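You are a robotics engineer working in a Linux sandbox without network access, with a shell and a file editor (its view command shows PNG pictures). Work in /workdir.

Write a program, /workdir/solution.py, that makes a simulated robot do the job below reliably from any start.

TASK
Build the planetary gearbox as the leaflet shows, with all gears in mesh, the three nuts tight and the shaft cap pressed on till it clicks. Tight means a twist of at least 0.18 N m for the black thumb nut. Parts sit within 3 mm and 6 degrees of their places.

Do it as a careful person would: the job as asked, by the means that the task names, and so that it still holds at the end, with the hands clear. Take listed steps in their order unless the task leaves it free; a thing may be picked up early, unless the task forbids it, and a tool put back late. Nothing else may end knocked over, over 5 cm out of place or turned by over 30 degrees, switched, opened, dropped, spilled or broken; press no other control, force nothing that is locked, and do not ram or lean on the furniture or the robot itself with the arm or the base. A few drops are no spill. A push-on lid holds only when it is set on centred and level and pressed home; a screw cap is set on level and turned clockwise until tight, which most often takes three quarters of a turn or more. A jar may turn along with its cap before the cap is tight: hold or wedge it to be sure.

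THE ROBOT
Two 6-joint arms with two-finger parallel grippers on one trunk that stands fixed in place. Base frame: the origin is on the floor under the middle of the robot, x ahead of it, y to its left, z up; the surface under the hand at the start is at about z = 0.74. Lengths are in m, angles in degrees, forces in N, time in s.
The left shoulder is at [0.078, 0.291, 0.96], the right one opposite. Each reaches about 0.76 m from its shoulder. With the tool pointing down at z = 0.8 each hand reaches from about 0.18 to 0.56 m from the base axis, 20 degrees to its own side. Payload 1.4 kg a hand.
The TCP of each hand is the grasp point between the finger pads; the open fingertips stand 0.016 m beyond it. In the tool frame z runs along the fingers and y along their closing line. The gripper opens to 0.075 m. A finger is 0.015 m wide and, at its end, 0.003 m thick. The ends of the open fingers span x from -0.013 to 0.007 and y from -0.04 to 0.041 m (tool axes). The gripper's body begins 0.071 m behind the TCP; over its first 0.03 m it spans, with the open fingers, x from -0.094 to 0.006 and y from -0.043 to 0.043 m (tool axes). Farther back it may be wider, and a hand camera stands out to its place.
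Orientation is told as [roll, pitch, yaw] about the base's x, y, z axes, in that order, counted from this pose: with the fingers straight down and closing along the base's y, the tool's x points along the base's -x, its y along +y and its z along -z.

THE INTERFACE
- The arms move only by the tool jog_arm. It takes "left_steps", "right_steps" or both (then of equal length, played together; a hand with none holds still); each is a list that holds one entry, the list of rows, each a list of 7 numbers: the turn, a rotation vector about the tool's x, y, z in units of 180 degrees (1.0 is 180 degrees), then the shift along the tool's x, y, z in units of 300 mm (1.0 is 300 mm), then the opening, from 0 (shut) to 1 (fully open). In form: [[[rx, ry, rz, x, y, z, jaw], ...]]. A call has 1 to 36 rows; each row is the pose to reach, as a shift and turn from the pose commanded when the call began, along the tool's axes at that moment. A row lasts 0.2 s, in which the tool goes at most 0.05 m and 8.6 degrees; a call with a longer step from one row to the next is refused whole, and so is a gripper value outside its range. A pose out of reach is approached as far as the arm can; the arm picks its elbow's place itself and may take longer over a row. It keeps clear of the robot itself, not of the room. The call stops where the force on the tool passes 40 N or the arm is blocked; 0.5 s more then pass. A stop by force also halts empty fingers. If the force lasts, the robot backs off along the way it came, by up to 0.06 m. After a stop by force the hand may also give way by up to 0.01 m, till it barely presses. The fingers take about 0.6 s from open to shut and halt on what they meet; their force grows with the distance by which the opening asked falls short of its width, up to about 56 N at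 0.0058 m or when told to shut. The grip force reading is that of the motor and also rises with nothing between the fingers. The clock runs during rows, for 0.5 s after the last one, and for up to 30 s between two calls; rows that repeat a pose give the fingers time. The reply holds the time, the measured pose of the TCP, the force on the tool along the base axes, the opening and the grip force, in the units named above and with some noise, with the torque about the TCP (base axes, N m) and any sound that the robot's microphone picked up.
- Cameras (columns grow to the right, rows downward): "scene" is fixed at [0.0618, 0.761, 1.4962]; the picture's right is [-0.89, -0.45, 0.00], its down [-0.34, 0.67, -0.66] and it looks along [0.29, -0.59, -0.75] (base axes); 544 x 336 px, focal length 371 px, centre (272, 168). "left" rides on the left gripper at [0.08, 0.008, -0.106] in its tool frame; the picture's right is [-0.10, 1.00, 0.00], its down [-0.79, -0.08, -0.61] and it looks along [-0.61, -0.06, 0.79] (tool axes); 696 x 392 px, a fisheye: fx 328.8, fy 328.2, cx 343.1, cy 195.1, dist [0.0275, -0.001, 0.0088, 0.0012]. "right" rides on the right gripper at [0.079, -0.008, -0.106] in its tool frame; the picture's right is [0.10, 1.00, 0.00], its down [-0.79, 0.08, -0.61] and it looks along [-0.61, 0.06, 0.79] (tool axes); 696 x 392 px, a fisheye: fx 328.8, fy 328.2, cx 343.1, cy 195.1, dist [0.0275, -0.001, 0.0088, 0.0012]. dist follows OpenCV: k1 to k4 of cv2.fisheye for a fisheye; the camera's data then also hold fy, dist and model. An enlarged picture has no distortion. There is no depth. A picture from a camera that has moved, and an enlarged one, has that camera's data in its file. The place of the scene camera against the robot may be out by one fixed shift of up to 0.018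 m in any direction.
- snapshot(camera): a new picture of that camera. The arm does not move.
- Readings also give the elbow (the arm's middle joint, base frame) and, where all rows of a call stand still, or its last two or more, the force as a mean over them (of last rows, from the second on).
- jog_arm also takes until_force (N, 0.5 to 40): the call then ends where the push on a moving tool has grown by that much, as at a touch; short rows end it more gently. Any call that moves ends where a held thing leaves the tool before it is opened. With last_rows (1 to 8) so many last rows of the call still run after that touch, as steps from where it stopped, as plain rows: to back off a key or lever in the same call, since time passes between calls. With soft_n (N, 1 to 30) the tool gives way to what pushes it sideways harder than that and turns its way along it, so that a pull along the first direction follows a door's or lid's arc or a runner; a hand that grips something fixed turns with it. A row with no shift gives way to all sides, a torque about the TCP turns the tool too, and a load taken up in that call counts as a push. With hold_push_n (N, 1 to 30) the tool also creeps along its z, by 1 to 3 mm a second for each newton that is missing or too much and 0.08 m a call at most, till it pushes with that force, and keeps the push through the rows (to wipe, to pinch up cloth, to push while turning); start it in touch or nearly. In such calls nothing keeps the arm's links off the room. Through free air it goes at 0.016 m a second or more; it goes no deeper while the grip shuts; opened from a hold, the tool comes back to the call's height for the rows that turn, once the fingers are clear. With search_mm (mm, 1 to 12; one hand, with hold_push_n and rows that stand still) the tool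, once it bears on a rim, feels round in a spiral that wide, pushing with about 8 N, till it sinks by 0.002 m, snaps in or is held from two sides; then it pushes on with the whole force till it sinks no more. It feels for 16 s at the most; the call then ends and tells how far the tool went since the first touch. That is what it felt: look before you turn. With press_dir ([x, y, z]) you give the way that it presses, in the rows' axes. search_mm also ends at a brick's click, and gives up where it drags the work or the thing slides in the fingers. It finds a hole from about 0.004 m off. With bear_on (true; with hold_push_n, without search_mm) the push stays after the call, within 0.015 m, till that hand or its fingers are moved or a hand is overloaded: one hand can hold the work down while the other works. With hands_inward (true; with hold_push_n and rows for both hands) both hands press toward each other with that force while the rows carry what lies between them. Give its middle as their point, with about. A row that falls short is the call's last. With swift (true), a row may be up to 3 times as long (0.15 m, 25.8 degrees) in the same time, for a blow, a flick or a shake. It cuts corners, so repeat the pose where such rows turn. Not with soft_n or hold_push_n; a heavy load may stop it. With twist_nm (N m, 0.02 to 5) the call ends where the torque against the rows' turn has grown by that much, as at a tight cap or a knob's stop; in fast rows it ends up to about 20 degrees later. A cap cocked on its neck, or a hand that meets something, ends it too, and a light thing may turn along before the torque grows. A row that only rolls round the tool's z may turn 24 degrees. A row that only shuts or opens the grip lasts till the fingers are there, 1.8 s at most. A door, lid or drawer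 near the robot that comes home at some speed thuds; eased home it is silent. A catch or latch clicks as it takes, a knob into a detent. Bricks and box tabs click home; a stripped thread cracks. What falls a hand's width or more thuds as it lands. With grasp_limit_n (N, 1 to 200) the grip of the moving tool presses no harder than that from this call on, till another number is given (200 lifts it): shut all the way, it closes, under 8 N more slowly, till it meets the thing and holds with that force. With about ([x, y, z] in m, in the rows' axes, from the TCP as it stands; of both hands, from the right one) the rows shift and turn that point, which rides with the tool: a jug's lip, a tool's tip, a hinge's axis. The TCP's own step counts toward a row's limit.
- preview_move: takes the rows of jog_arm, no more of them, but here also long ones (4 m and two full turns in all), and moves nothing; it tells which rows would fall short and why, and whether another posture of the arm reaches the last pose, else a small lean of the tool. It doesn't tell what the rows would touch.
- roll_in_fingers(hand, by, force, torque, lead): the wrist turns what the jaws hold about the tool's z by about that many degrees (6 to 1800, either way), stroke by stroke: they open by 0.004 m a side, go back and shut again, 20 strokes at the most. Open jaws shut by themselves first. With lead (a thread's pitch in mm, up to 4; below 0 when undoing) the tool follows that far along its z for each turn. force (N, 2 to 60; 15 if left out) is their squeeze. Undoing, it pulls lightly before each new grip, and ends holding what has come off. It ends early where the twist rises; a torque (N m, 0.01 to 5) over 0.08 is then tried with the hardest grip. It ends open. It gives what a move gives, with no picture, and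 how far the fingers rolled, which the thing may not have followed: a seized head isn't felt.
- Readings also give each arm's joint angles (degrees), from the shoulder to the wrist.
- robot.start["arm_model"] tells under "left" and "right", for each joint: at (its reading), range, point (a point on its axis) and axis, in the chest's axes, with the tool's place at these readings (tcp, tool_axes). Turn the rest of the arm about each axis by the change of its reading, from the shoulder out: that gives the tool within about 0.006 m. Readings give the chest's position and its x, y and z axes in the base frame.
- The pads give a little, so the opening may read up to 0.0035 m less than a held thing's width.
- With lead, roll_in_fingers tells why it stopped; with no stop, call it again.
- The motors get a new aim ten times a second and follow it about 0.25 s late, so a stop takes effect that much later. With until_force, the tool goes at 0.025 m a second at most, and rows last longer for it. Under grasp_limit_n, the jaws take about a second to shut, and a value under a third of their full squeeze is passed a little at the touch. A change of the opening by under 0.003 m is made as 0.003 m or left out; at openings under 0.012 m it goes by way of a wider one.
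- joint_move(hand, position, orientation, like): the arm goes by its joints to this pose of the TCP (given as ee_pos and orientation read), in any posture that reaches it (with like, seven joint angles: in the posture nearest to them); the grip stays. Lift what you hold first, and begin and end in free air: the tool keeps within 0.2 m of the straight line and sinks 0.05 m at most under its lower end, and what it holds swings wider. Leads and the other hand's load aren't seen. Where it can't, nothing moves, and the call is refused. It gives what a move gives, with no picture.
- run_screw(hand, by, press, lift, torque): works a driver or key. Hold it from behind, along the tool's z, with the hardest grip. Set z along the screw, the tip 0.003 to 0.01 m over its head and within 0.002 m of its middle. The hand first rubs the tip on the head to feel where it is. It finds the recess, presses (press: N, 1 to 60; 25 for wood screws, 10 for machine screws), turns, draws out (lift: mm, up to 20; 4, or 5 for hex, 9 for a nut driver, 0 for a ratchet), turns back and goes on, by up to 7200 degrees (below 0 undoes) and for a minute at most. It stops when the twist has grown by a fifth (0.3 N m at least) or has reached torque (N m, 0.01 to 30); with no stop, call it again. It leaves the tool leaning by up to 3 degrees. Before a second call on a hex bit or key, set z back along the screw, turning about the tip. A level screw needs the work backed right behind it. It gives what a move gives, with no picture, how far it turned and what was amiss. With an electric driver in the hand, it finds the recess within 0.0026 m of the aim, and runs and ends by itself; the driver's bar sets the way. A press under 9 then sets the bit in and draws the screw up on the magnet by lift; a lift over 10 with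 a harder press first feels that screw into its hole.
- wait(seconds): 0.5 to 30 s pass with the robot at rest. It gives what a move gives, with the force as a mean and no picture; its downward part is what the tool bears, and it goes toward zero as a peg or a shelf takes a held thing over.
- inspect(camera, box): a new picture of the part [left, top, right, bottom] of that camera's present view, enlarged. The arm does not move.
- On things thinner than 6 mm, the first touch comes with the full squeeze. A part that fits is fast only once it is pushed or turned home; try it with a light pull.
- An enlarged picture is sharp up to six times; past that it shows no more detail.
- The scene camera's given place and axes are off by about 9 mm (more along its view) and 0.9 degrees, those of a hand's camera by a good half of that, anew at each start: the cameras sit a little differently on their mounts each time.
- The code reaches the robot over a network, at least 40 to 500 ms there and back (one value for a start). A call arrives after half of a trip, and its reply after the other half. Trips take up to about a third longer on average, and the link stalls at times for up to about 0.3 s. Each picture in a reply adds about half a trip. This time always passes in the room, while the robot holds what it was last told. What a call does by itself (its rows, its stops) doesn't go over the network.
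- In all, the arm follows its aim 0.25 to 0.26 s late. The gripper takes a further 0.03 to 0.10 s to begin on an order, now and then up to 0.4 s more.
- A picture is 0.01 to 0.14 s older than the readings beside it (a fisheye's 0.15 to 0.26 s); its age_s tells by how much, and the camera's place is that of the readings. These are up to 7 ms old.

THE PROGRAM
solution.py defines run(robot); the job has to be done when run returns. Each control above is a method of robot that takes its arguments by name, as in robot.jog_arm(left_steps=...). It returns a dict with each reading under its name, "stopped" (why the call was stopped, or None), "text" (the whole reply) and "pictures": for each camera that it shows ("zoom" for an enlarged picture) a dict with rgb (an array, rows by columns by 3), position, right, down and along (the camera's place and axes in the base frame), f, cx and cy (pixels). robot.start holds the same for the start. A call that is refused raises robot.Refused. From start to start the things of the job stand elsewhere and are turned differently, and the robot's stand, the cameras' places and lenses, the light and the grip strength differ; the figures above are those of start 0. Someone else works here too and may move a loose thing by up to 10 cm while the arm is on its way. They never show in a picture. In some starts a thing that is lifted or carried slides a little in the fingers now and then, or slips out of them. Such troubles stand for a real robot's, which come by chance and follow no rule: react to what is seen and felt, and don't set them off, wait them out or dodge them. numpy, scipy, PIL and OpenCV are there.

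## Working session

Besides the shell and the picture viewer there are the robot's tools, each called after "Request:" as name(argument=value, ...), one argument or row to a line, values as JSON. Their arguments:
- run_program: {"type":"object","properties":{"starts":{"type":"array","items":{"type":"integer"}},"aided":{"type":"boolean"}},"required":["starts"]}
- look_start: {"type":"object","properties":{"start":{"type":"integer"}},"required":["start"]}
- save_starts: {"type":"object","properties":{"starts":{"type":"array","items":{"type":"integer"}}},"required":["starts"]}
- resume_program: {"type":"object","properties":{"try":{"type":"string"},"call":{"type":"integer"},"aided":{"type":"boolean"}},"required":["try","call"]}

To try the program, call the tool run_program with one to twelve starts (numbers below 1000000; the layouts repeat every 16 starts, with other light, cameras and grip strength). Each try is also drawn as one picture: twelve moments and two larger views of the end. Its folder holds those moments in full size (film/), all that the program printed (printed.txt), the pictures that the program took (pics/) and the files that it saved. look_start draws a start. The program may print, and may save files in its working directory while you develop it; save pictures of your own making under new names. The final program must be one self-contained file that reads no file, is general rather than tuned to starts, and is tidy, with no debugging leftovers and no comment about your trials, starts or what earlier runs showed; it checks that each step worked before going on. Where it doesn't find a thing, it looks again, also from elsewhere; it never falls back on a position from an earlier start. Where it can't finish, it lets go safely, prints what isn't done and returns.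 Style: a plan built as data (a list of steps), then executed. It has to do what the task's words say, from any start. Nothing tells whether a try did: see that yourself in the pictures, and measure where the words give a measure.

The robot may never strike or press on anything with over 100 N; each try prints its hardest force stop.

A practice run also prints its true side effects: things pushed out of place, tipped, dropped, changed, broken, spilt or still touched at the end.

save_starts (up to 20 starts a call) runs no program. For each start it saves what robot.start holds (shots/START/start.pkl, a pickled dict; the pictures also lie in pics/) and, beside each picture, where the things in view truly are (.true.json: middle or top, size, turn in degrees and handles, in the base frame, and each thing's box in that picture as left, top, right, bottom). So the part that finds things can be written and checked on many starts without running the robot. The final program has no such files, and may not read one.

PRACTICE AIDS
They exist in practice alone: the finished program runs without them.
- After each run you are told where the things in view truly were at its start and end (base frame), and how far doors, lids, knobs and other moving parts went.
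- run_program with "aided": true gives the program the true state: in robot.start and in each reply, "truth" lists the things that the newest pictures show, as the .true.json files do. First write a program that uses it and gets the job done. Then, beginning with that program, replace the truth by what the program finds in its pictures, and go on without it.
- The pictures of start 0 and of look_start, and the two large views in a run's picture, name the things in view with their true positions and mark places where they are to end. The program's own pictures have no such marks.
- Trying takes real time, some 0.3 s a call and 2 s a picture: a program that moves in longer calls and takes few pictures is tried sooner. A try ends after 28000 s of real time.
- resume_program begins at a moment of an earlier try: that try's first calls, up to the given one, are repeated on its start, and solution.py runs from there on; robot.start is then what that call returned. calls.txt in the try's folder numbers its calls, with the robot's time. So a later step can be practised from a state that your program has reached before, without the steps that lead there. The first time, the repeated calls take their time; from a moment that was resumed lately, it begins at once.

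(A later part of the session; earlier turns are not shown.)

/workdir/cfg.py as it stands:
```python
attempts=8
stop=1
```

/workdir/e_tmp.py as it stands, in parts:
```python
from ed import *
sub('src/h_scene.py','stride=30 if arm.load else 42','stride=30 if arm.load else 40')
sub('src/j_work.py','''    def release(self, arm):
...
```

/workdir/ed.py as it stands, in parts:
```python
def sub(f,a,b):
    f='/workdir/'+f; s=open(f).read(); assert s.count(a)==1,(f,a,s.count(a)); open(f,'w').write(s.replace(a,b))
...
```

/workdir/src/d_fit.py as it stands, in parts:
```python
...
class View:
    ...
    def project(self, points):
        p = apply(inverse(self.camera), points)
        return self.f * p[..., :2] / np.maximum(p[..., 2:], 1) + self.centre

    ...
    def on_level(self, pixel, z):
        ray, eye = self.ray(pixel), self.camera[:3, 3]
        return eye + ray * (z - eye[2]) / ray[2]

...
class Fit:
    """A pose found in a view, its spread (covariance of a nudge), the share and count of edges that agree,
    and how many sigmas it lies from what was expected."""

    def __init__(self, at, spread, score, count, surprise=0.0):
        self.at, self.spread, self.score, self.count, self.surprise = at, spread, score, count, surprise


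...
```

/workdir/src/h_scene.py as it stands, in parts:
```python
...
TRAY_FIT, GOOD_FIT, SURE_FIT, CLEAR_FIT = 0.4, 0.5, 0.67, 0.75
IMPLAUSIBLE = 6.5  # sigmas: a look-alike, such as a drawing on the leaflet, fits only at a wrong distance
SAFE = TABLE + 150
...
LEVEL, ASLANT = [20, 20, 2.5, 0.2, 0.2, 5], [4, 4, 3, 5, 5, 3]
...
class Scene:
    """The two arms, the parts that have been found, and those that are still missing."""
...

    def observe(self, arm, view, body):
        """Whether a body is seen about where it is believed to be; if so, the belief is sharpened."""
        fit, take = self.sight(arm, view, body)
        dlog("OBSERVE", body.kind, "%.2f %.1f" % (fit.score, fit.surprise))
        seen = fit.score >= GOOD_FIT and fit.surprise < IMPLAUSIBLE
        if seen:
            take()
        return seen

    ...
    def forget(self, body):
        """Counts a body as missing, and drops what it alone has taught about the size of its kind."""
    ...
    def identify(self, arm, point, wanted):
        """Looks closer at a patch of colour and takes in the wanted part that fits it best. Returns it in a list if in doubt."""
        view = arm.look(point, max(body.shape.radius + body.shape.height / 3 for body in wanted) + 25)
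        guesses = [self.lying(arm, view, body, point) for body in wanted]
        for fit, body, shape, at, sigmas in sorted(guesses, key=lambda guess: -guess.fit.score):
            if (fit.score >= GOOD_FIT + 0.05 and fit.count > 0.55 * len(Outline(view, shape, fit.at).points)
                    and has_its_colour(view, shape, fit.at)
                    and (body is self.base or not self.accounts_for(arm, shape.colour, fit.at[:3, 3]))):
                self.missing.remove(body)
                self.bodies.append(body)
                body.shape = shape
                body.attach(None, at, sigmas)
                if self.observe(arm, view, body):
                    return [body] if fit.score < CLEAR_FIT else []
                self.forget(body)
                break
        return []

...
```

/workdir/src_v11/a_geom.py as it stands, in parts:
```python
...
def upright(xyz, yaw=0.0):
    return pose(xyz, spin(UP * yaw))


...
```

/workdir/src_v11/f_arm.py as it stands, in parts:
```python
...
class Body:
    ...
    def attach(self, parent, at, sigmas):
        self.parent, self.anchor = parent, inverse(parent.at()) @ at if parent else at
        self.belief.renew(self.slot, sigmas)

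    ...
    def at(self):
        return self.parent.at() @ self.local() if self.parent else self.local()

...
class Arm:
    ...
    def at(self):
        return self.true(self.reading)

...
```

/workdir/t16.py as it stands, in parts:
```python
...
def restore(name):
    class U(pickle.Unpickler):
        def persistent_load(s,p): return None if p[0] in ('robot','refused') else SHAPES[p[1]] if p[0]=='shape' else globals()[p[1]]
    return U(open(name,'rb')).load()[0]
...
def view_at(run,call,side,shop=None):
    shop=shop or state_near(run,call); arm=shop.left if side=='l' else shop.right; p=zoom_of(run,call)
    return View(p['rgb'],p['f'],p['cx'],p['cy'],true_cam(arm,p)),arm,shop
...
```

```bash
cd /workdir; grep -v "crept\|lag\|jog_arm" runs/046_start51/dev.txt | awk -F'[][ ]' '$2<=41' | awk '!/ fit / || /score (0\.[5-9]|1\.)/' | cut -c1-150 | grep -v colour | head -100; grep "right errors" runs/046_start51/dev.txt runs/035_start51/dev.txt | cut -c1-330; grep -n "cap" runs/046_start123/dev.txt | head -12 | cut -c1-170
```

```text
[1 1s]    wait right 0 {'seconds': 0.5} [324.5 -85.4 962.6] [0.2, -0.4, 0.1] F [-1.4, -0.1, -0.4] T [0.0, -0.03, 0.03] gap 75.0 0.1 
[3 3s]    wait right 0 {'seconds': 0.5} [324.5 -85.4 962.6] [0.2, -0.4, 0.1] F [0.0, 0.2, -0.3] T [0.01, -0.01, -0.01] gap 75.0 0.0 
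[4 3s] STEP 0 finding the parts 
[12 17s] tips right 0.8030132399173453 [-6.64 -4.91  5.83 -0.29  1.29  0.17] None
[15 20s] fit 2 r bridge score 0.96 n 643 d [-25.27   0.2   21.74   3.52  -6.35   3.41] at [ 470.91 -172.26  764.24] yaw 3.4 (1.1s)
[15 20s] fit 3 r bridge score 0.96 n 643 d [ 0.09  0.   21.67  3.38 -6.57  0.02] at [ 471.01 -172.25  764.17] yaw 3.4 (0.9s)
[15 20s] OBSERVE bridge 0.96 3.6
[16 20s] fit 4 r nut score 0.82 n 236 d [ -5.05  -6.43   7.42   0.25  -0.1  -18.72] at [424.72 -10.35 749.92] yaw -18.7 (0.1s)
[16 20s] fit 5 r nut score 0.82 n 236 d [-0.01 -0.01  7.44  0.28 -0.02  0.03] at [424.71 -10.35 749.94] yaw -18.7 (0.2s)
[16 20s] OBSERVE nut 0.82 1.5
[17 20s] fit 6 r planet score 0.75 n 545 d [ 0.6   3.38  0.87  0.11 -0.24  5.14] at [352.95 -12.57 743.37] yaw 5.1 (0.2s)
[17 20s] fit 7 r planet score 0.75 n 544 d [ 0.   -0.    0.87  0.09 -0.25 -0.01] at [352.95 -12.57 743.37] yaw 5.1 (0.2s)
[17 20s] OBSERVE planet 0.75 0.6
[18 20s] fit 8 r planet score 0.78 n 554 d [ 1.12  2.16  0.4   0.16 -0.06 -3.78] at [284.78  -4.24 742.9 ] yaw -3.8 (0.2s)
[18 20s] fit 9 r planet score 0.79 n 554 d [ 0.    0.02  0.38  0.17 -0.05  0.01] at [284.78  -4.22 742.88] yaw -3.8 (0.2s)
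[18 20s] OBSERVE planet 0.79 0.4
[19 20s] fit 10 r nut score 0.82 n 234 d [-3.03 -2.49  4.65 -0.01 -0.19 10.75] at [416.56 -68.8  747.15] yaw 10.8 (0.2s)
[19 20s] fit 11 r nut score 0.82 n 234 d [-0.01 -0.01  4.65 -0.04 -0.18 -0.  ] at [416.56 -68.8  747.15] yaw 10.7 (0.1s)
[19 20s] OBSERVE nut 0.82 0.8
[20 20s] fit 12 r planet score 0.78 n 567 d [ 2.45  1.77  0.    0.06 -0.17 -7.83] at [347.74 -81.21 742.5 ] yaw -7.8 (0.2s)
[20 20s] fit 13 r planet score 0.78 n 567 d [ 0.    0.   -0.01  0.07 -0.16 -0.  ] at [347.75 -81.2  742.49] yaw -7.8 (0.2s)
[20 20s] OBSERVE planet 0.78 0.4
[21 20s] fit 14 r planet score 0.83 n 585 d [  1.38   1.88   0.24   0.14  -0.04 -16.8 ] at [279.75 -72.85 742.74] yaw -16.8 (0.2s)
[21 20s] fit 15 r planet score 0.83 n 585 d [-0.    0.01  0.23  0.15 -0.    0.  ] at [279.75 -72.84 742.73] yaw -16.8 (0.2s)
[21 20s] OBSERVE planet 0.83 0.4
[22 20s] fit 16 r planet score 0.80 n 614 d [ 2.87  0.96  0.    0.02 -0.17  9.14] at [ 343.04 -149.46  742.5 ] yaw 9.1 (0.3s)
[22 20s] fit 17 r planet score 0.80 n 614 d [ 0.   -0.   -0.   -0.01 -0.17 -0.  ] at [ 343.05 -149.46  742.5 ] yaw 9.1 (0.3s)
[22 20s] OBSERVE planet 0.80 0.4
[23 20s] fit 19 r cap score 0.82 n 342 d [ 0.44  0.03 -0.94 -0.09 -0.14 -1.3 ] at [ 558.35 -201.69  741.56] yaw -1.3 (0.1s)
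[23 20s] fit 20 r cap score 0.82 n 342 d [-0.01 -0.   -0.93 -0.09 -0.14 -0.06] at [ 558.34 -201.69  741.57] yaw -1.4 (0.1s)
[23 20s] OBSERVE cap 0.82 0.4
[24 20s] fit 21 r planet score 0.82 n 625 d [ 1.79  1.27 -0.03  0.11 -0.12  0.18] at [ 275.12 -141.01  742.47] yaw 0.2 (0.2s)
[24 20s] fit 22 r planet score 0.82 n 625 d [ 0.    0.   -0.03  0.11 -0.12  0.  ] at [ 275.12 -141.01  742.47] yaw 0.2 (0.2s)
[24 20s] OBSERVE planet 0.82 0.4
[25 20s] fit 23 r spacer score 0.52 n 241 d [-0.87  0.29 37.43 -0.19  0.2  35.5 ] at [ 272.47 -214.99  779.93] yaw 35.5 (0.1s)
[25 20s] fit 24 r sun score 0.86 n 683 d [ 1.77 -0.17  1.94 -0.01  0.2  -3.78] at [ 272.9  -215.43  744.44] yaw -3.8 (0.4s)
[25 20s] fit 25 r sun score 0.86 n 683 d [-0.   -0.    1.94 -0.02  0.2   0.  ] at [ 272.9  -215.43  744.44] yaw -3.8 (0.3s)
[25 20s] OBSERVE sun 0.86 0.7
[26 20s] fit 26 r nut score 0.79 n 256 d [-2.13  1.82  5.14 -0.09 -0.08 10.91] at [ 333.16 -236.19  747.64] yaw 10.9 (0.2s)
[26 20s] fit 27 r nut score 0.79 n 256 d [-0.   -0.    5.14 -0.1  -0.06 -0.  ] at [ 333.16 -236.19  747.64] yaw 10.9 (0.1s)
[26 20s] OBSERVE nut 0.79 0.7
[29 20s] fit 30 r spacer score 0.74 n 162 d [ 6.37 31.43  6.38 -0.03  0.04 -6.2 ] at [ 275.57 -140.46  748.88] yaw -6.2 (0.1s)
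[32 42s] fit 31 r bridge score 0.92 n 660 d [ 1.31  1.2  -0.27 -1.08  0.35 -0.18] at [ 431.65 -192.08  739.22] yaw 4.0 (0.3s)
[32 42s] OBSERVE bridge 0.92 2.4
[32 42s] fit 32 r nut score 0.69 n 257 d [ 0.41  0.73  2.3   0.19 -0.03 -0.01] at [ 337.98 -236.58  745.89] yaw 12.5 (0.3s)
[32 42s] OBSERVE nut 0.69 0.7
[32 42s] fit 33 r cap score 0.56 n 23 d [-0.74 -0.85 -0.54 -0.03 -0.02 -0.28] at [ 558.44 -197.95  741.63] yaw -0.9 (0.1s)
[32 42s] OBSERVE cap 0.56 1.1
[34 47s] fit 34 r bridge score 0.96 n 638 d [ 1.18  2.15  4.2   0.61 -0.01  0.18] at [ 433.95 -189.47  743.24] yaw 5.8 (0.3s)
[34 47s] OBSERVE bridge 0.96 4.8
[34 47s] fit 35 r nut score 0.85 n 255 d [-3.03  0.    0.63 -0.01 -0.55  0.16] at [ 335.89 -239.02  744.84] yaw 14.2 (0.1s)
[34 47s] OBSERVE nut 0.85 9.3
[34 47s] fit 36 r cap score 0.65 n 341 d [ 10.47  -0.16 -10.43   0.19  -0.15  -0.46] at [ 567.38 -191.85  733.94] yaw -0.6 (0.1s)
[34 47s] OBSERVE cap 0.65 5.2
[36 51s] fit 37 r bridge score 0.90 n 684 d [-0.3   1.75  2.16  0.21 -0.17 -0.09] at [ 432.57 -187.63  742.59] yaw 7.8 (0.2s)
[36 51s] OBSERVE bridge 0.90 3.0
[36 51s] OBSERVE planet 0.37 3.1
[36 51s] OBSERVE nut 0.00 0.0
[36 51s] fit 40 r nut score 0.95 n 87 d [-5.94 -2.93  2.13 -0.37 -0.3   0.32] at [407.   -68.23 745.76] yaw 15.0 (0.1s)
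[36 51s] OBSERVE nut 0.95 8.3
[36 51s] fit 41 r cap score 0.71 n 307 d [ 5.59  0.73 -4.5   0.08  0.01  0.13] at [ 566.52 -187.26  736.88] yaw 0.4 (0.2s)
[36 51s] OBSERVE cap 0.71 1.5
[39 56s] fit 42 r bridge score 0.85 n 661 d [-0.83  1.   -0.45  0.28  0.08  0.15] at [ 431.8  -187.28  740.27] yaw 8.6 (0.2s)
[39 56s] OBSERVE bridge 0.85 1.7
[39 56s] fit 43 r planet score 0.82 n 614 d [-2.58 -0.87 -1.2   0.12 -0.03  0.3 ] at [ 340.29 -152.07  740.98] yaw 13.5 (0.3s)
[39 56s] OBSERVE planet 0.82 6.5
[39 56s] fit 44 r planet score 0.82 n 56 d [-1.3   0.58 -2.62 -0.13  0.01 -0.41] at [339.89 -81.71 740.36] yaw -4.0 (0.1s)
[39 56s] OBSERVE planet 0.82 2.9
[39 56s] fit 45 r planet score 0.84 n 141 d [-0.54  1.64 -3.03 -0.14  0.07 -0.21] at [339.15 -12.99 740.4 ] yaw 9.3 (0.2s)
[39 56s] OBSERVE planet 0.84 2.1
[39 56s] fit 46 r nut score 0.83 n 248 d [ 0.45 -2.65  2.35 -0.03  0.02 -0.17] at [414.26  -7.54 745.59] yaw -14.8 (0.1s)
[39 56s] OBSERVE nut 0.83 2.4
[39 56s] fit 47 r nut score 0.72 n 256 d [ 0.84 -0.26  1.43  0.08 -0.03  0.01] at [ 340.53 -237.22  745.27] yaw 15.5 (0.1s)
[39 56s] OBSERVE nut 0.72 1.3
[39 56s] fit 48 r nut score 0.82 n 250 d [-1.21 -1.91  2.6   0.11 -0.09  0.03] at [409.48 -64.6  745.5 ] yaw 15.3 (0.1s)
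[39 56s] OBSERVE nut 0.82 3.0
runs/046_start51/dev.txt:[84 152s] right errors [16.1   1.91 -2.65  0.03 -1.32  0.04  0.13  1.04  1.52  5.25  0.58 -4.89  0.65  0.73] sd [3.7  3.61 1.95 0.2  0.26 0.29 0.27 0.31 0.42 0.36 0.18 0.42 0.24 0.83] mount [ 6.33 -2.13 -7.82  0.09 -0.4  -0.2 ] [0.72 0.56 0.49 0.15 0.23 0.3 ]
runs/046_start51/dev.txt:[84 152s] right errors [16.1   1.91 -2.65  0.03 -1.32  0.04  0.13  1.04  1.52  5.25  0.58 -4.89  0.65  0.73] sd [3.7  3.61 1.95 0.2  0.26 0.29 0.27 0.31 0.42 0.36 0.18 0.42 0.24 0.83] mount [ 6.33 -2.13 -7.82  0.09 -0.4  -0.2 ] [0.72 0.56 0.49 0.15 0.23 0.3 ]
runs/035_start51/dev.txt:[82 146s] right errors [13.59  2.59 -7.39 -0.12 -1.34 -0.26  0.12  0.81 -0.05  6.71  0.53 -5.    0.9   1.59] sd [3.69 3.59 1.82 0.19 0.26 0.29 0.26 0.3  0.38 0.32 0.16 0.41 0.23 0.83] mount [ 6.24 -3.55 -6.83  0.17 -0.4   0.  ] [0.71 0.53 0.47 0.14 0.23 0.29]
runs/035_start51/dev.txt:[706 1697s] right errors [14.02  5.43 -5.64 -0.42 -1.24 -0.34  0.05  0.96 -0.41  6.88  0.41 -5.61  1.17  1.27] sd [2.91 2.71 1.14 0.12 0.13 0.28 0.26 0.18 0.18 0.15 0.09 0.31 0.16 0.35] mount [ 6.58 -4.25 -7.01  0.03 -0.51  0.29] [0.63 0.43 0.38 0.07 0.19 0.24]
36:[18 20s] fit 9 r cap score 0.31 n 341 d [ 5.02  8.78  0.51  0.07 -0.01 10.66] at [ 614.96 -155.55  743.01] yaw 10.7 (0.1s)
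159:[51 80s] fit 49 l cap score 0.61 n 343 d [ 20.43 -11.24 -35.12   0.38  -0.05  27.95] at [426.08 245.64 707.38] yaw 28.0 (0.1s)
165:[52 80s] fit 52 l cap score 0.68 n 363 d [ 19.63  -3.09 -44.49   0.07   0.06 -11.81] at [382.88 351.09 698.01] yaw -11.8 (0.1s)
171:[53 80s] fit 55 l cap score 0.64 n 351 d [ 20.09  -7.17 -37.8   -0.13   0.23 -26.47] at [405.97 298.13 704.7 ] yaw -26.5 (0.1s)
231:[78 142s] fit 68 l cap score 0.65 n 108 d [ 31.77  32.82  -0.83  -0.14  -0.04 -10.55] at [501.46 275.82 741.67] yaw -10.5 (0.1s)
243:[84 153s] fit 72 r cap score 0.13 n 338 d [-17.03 -20.77   4.43  -0.01   0.04 -16.94] at [ 438.54 -107.57  746.93] yaw -16.9 (0.2s)
246:[85 153s] fit 74 r cap score 0.77 n 316 d [ 3.01  2.34 -2.8  -0.08 -0.08 -0.69] at [ 623.24 -264.17  739.7 ] yaw -0.7 (0.1s)
248:[85 153s] fit 75 r cap score 0.77 n 316 d [-0.    0.   -2.8  -0.09 -0.08 -0.04] at [ 623.24 -264.17  739.7 ] yaw -0.7 (0.1s)
249:[85 153s] OBSERVE cap 0.77 0.6
290:[93 169s]   cap [ 621.68 -263.68  741.8 ] yaw -0.7 [4.3  4.14 2.18 0.19 0.19 3.61]
293:[93 169s] sizes {'base': 0.03, 'spacer': 0.0, 'red carrier': -0.01, 'yellow carrier': -0.01, 'ring': 0.05, 'planet': 0.05, 'sun': -0.04, 'bridge': 0.03, 'nut': -0.14,
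315:[93 169s]   cap [ 621.68 -263.68  741.8 ] yaw -0.7 [4.3  4.14 2.18 0.19 0.19 3.61]
```

```bash
cd /workdir; python - <<'E'
from ed import sub
sub('src/h_scene.py','''    def observe(self, arm, view, body):
        """Whether a body is seen about where it is believed to be; if so, the belief is sharpened."""''','''    def observe(self, arm, view, body, sigmas=np.inf):
        """Whether a body is seen within some sigmas of where it is believed to be; if so, the belief is sharpened."""''')
sub('src/h_scene.py','fit.surprise < IMPLAUSIBLE','fit.surprise < sigmas')
sub('src/h_scene.py','''                if self.observe(arm, view, body):
                    return''','''                if self.observe(arm, view, body, IMPLAUSIBLE):
                    return''')
E
for r in runs/046*; do grep -A2 "\] colour" $r/dev.txt | grep OBSERVE | awk '{print $NF}' | sort -rn | head -3 | tr '\n' ' '; echo $r; done
python build.py hooks.py m_dev.py; cat t16.py | head -40
```

```text
1.5 1.2 1.2 runs/046_start123
3.6 1.7 1.4 runs/046_start19
1.4 1.3 1.0 runs/046_start25
3.6 1.8 1.5 runs/046_start51
1.9 1.7 1.4 runs/046_start66
from load import *
import json,os
dlog=lambda *a:None
class Counting: pass
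def restore(name):
    class U(pickle.Unpickler):
        def persistent_load(s,p): return None if p[0] in ('robot','refused') else SHAPES[p[1]] if p[0]=='shape' else globals()[p[1]]
    return U(open(name,'rb')).load()[0]
def pic(run,name):
    p=json.load(open(f'runs/{run}/pics/{name}.json')); p['rgb']=cv2.imread(f'runs/{run}/pics/{name}.png')[...,::-1].copy(); return p
def true_cam(arm,p):
    arm.reading=camera_of(p)@inverse(arm.mount); return arm.camera()
def undist(arm,p,f=420,size=(900,760)):
    cam=true_cam(arm,p); u,v=np.meshgrid(np.arange(size[0])-size[0]/2,np.arange(size[1])-size[1]/2)
    pts=apply(cam,np.dstack([u/f,v/f,np.ones_like(u)])*100); px=arm.pixels(pts).astype('f')
    return View(cv2.remap(p['rgb'],px,None,cv2.INTER_CUBIC,borderMode=cv2.BORDER_REPLICATE),f,size[0]/2,size[1]/2,cam)
if __name__=='__main__':
    ims=[]
    for run in ('027_start20','027_start21','027_start22'):
        shop=restore(sorted(glob.glob(f'runs/{run}/state_01*'))[0])
        for fn in sorted(glob.glob(f'runs/{run}/pics/0[0-6]*_[lr]*.json'))[2:5]:
            name=os.path.basename(fn)[:-5]; arm=shop.left if 'left' in name else shop.right
            v=undist(arm,pic(run,name)); im=np.ascontiguousarray(v.rgb[...,::-1].astype(np.uint8)); cv2.putText(im,run+name,(5,30),0,1,(255,255,255),2); ims.append(im)
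    mont(ims,3,'v/m.png',0.6)
def zoom_of(run,call):
    ins=[int(l.split()[0]) for l in open(f'runs/{run}/calls.txt') if l.split()[-1:]==['inspect']]
    zs=sorted((os.path.basename(z)[:-5] for z in glob.glob(f'runs/{run}/pics/*zoom.json')),key=lambda z:int(z.split('_')[0]))
    assert len(ins)==len(zs),(len(ins),len(zs))
    return pic(run,zs[ins.index(call)])
def state_near(run,call):
    return restore(min(glob.glob(f'runs/{run}/state_*'),key=lambda s:abs(int(s.split('_c')[-1][:-4])-call)))
def logged_fits(run,kind):
    import re
    for l in open(f'runs/{run}/dev.txt'):
        m=re.match(r'\[(\d+) \d+s\] fit (\d+) (\w) (.*) score ([\d.]+) n (\d+) d \[(.*)\] at \[(.*)\] yaw (\S+)',l)
        if m and m[4]==kind: yield int(m[1]),m[3],float(m[5]),np.array(m[8].split(),float),float(m[9])
def view_at(run,call,side,shop=None):
    shop=shop or state_near(run,call); arm=shop.left if side=='l' else shop.right; p=zoom_of(run,call)
    return View(p['rgb'],p['f'],p['cx'],p['cy'],true_cam(arm,p)),arm,shop
def snaps_of(run):
```

```bash
cd /workdir; cat > t46.py <<'E'
from t16 import *
run='045_start123'
shop=restore(sorted(glob.glob('runs/046_start123/state_01*'))[0])
view,arm,shop=view_at(run,78,'l',shop); arm.gap=75
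cap=next(b for b in shop.bodies if b.kind=='cap'); shop.forget(cap)
point=view.on_level(view.project(np.array([681.7,103,742.])),750)
arm.look=lambda *a:view
_s=Scene.sight
def s(self,a,v,b):
    f,t=_s(self,a,v,b); print('score %.2f surprise %.1f'%(f.score,f.surprise),f.at[:3,3].round(1)); return f,t
Scene.sight=s
for start in ([681.7,103,742.5],):
    cap.attach(None,upright(start),LEVEL); shop.missing.remove(cap); shop.bodies.append(cap)
    print('seen',shop.observe(arm,view,cap,IMPLAUSIBLE),'size',shop.belief.mean[shop.sizes['cap']])
    print('ungated',shop.observe(arm,view,cap),'size',shop.belief.mean[shop.sizes['cap']])
    shop.forget(cap); print('after forget',shop.belief.mean[shop.sizes['cap']])
E
python t46.py
```

```text
score 0.88 surprise 8.3 [733.7 100.9 699.3]Traceback (most recent call last):
  File "/workdir/t46.py", line 14, in <module>
    print('seen',shop.observe(arm,view,cap,IMPLAUSIBLE),'size',shop.belief.mean[shop.sizes['cap']])
                 ~~~~~~~~~~~~^^^^^^^^^^^^^^^^^^^^^^^^^^
  File "/workdir/src/h_scene.py", line 84, in observe
    dlog("OBSERVE", body.kind, "%.2f %.1f" % (fit.score, fit.surprise))
    ^^^^
NameError: name 'dlog' is not defined
```

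```bash
cd /workdir; sed -i '1a import builtins; builtins.dlog=lambda *a:None' t46.py; python t46.py
```

```text
score 0.88 surprise 8.3 [733.7 100.9 699.3]
seen False size 0.0
score 0.88 surprise 8.3 [733.7 100.9 699.3]
ungated True size 0.7148140322066309
after forget 0.0
```

```bash
cd /workdir; sed -i 's/^IMPLAUSIBLE = 6.5 /IMPLAUSIBLE = 6.0 /' src/h_scene.py; python - <<'E'
from ed import sub
sub('src/d_fit.py','''the share and count of edges that agree,
    and how many sigmas it lies from what was expected."""''','''the share of edges that agree, how many were in view,
    and how many sigmas it lies from what was expected."""''')
E
printf 'attempts=8\n' > cfg.py; python build.py --clean z_main.py; cp solution.py solution_final_v12.py; rm -rf src_v12; cp -r src src_v12; diff solution_final_v11.py solution.py; grep -n "dlog\|open(\|pickle" solution.py; python -m pyflakes solution.py 2>/dev/null; python -c "import solution; print(len(solution.PLAN))"
```

```text
454c454,455
<     """A pose found in a view, its spread (covariance of a nudge), and the share of edges that agree."""
---
>     """A pose found in a view, its spread (covariance of a nudge), the share of edges that agree, how many were in view,
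>     and how many sigmas it lies from what was expected."""
456,457c457,458
<     def __init__(self, at, spread, score, count):
<         self.at, self.spread, self.score, self.count = at, spread, score, count
---
>     def __init__(self, at, spread, score, count, surprise=0.0):
>         self.at, self.spread, self.score, self.count, self.surprise = at, spread, score, count, surprise
492c493,494
<     return Fit(at, np.linalg.inv(information), (near * outline.weight).sum() / outline.weight.sum(), count)
---
>     score, step = (near * outline.weight).sum() / outline.weight.sum(), difference(at, prior)
>     return Fit(at, np.linalg.inv(information), score, count, np.sqrt(step @ firm @ step))
533,538d534
<     firm = np.linalg.inv(spread)
< 
<     def merit(fit):
<         step = difference(fit.at, expected)
<         return fit.score - 0.006 * step @ firm @ step
< 
540c536
<     return max(fits, key=merit, default=Fit(expected, spread, 0.0, 0))
---
>     return max(fits, key=lambda fit: fit.score - 0.006 * fit.surprise ** 2, default=Fit(expected, spread, 0.0, 0))
1051a1048
> IMPLAUSIBLE = 6.0  # sigmas: a look-alike, such as a drawing on the leaflet, fits only at a wrong distance
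1128,1129c1125,1126
<     def observe(self, arm, view, body):
<         """Whether a body is seen about where it is believed to be; if so, the belief is sharpened."""
---
>     def observe(self, arm, view, body, sigmas=np.inf):
>         """Whether a body is seen within some sigmas of where it is believed to be; if so, the belief is sharpened."""
1131c1128,1129
<         if fit.score >= GOOD_FIT:
---
>         seen = fit.score >= GOOD_FIT and fit.surprise < sigmas
>         if seen:
1133c1131
<         return fit.score >= GOOD_FIT
---
>         return seen
1152a1151
>         """Counts a body as missing, and drops what it alone has taught about the size of its kind."""
1154a1154,1155
>         if all(other.kind != body.kind for other in self.bodies):
>             self.belief.renew([self.sizes[body.kind]], [SIZE_ERROR])
1291c1292
<                 if self.observe(arm, view, body):
---
>                 if self.observe(arm, view, body, IMPLAUSIBLE):
1509a1511,1512
>             elif body.parent is None:
>                 self.lose(body)
26
```

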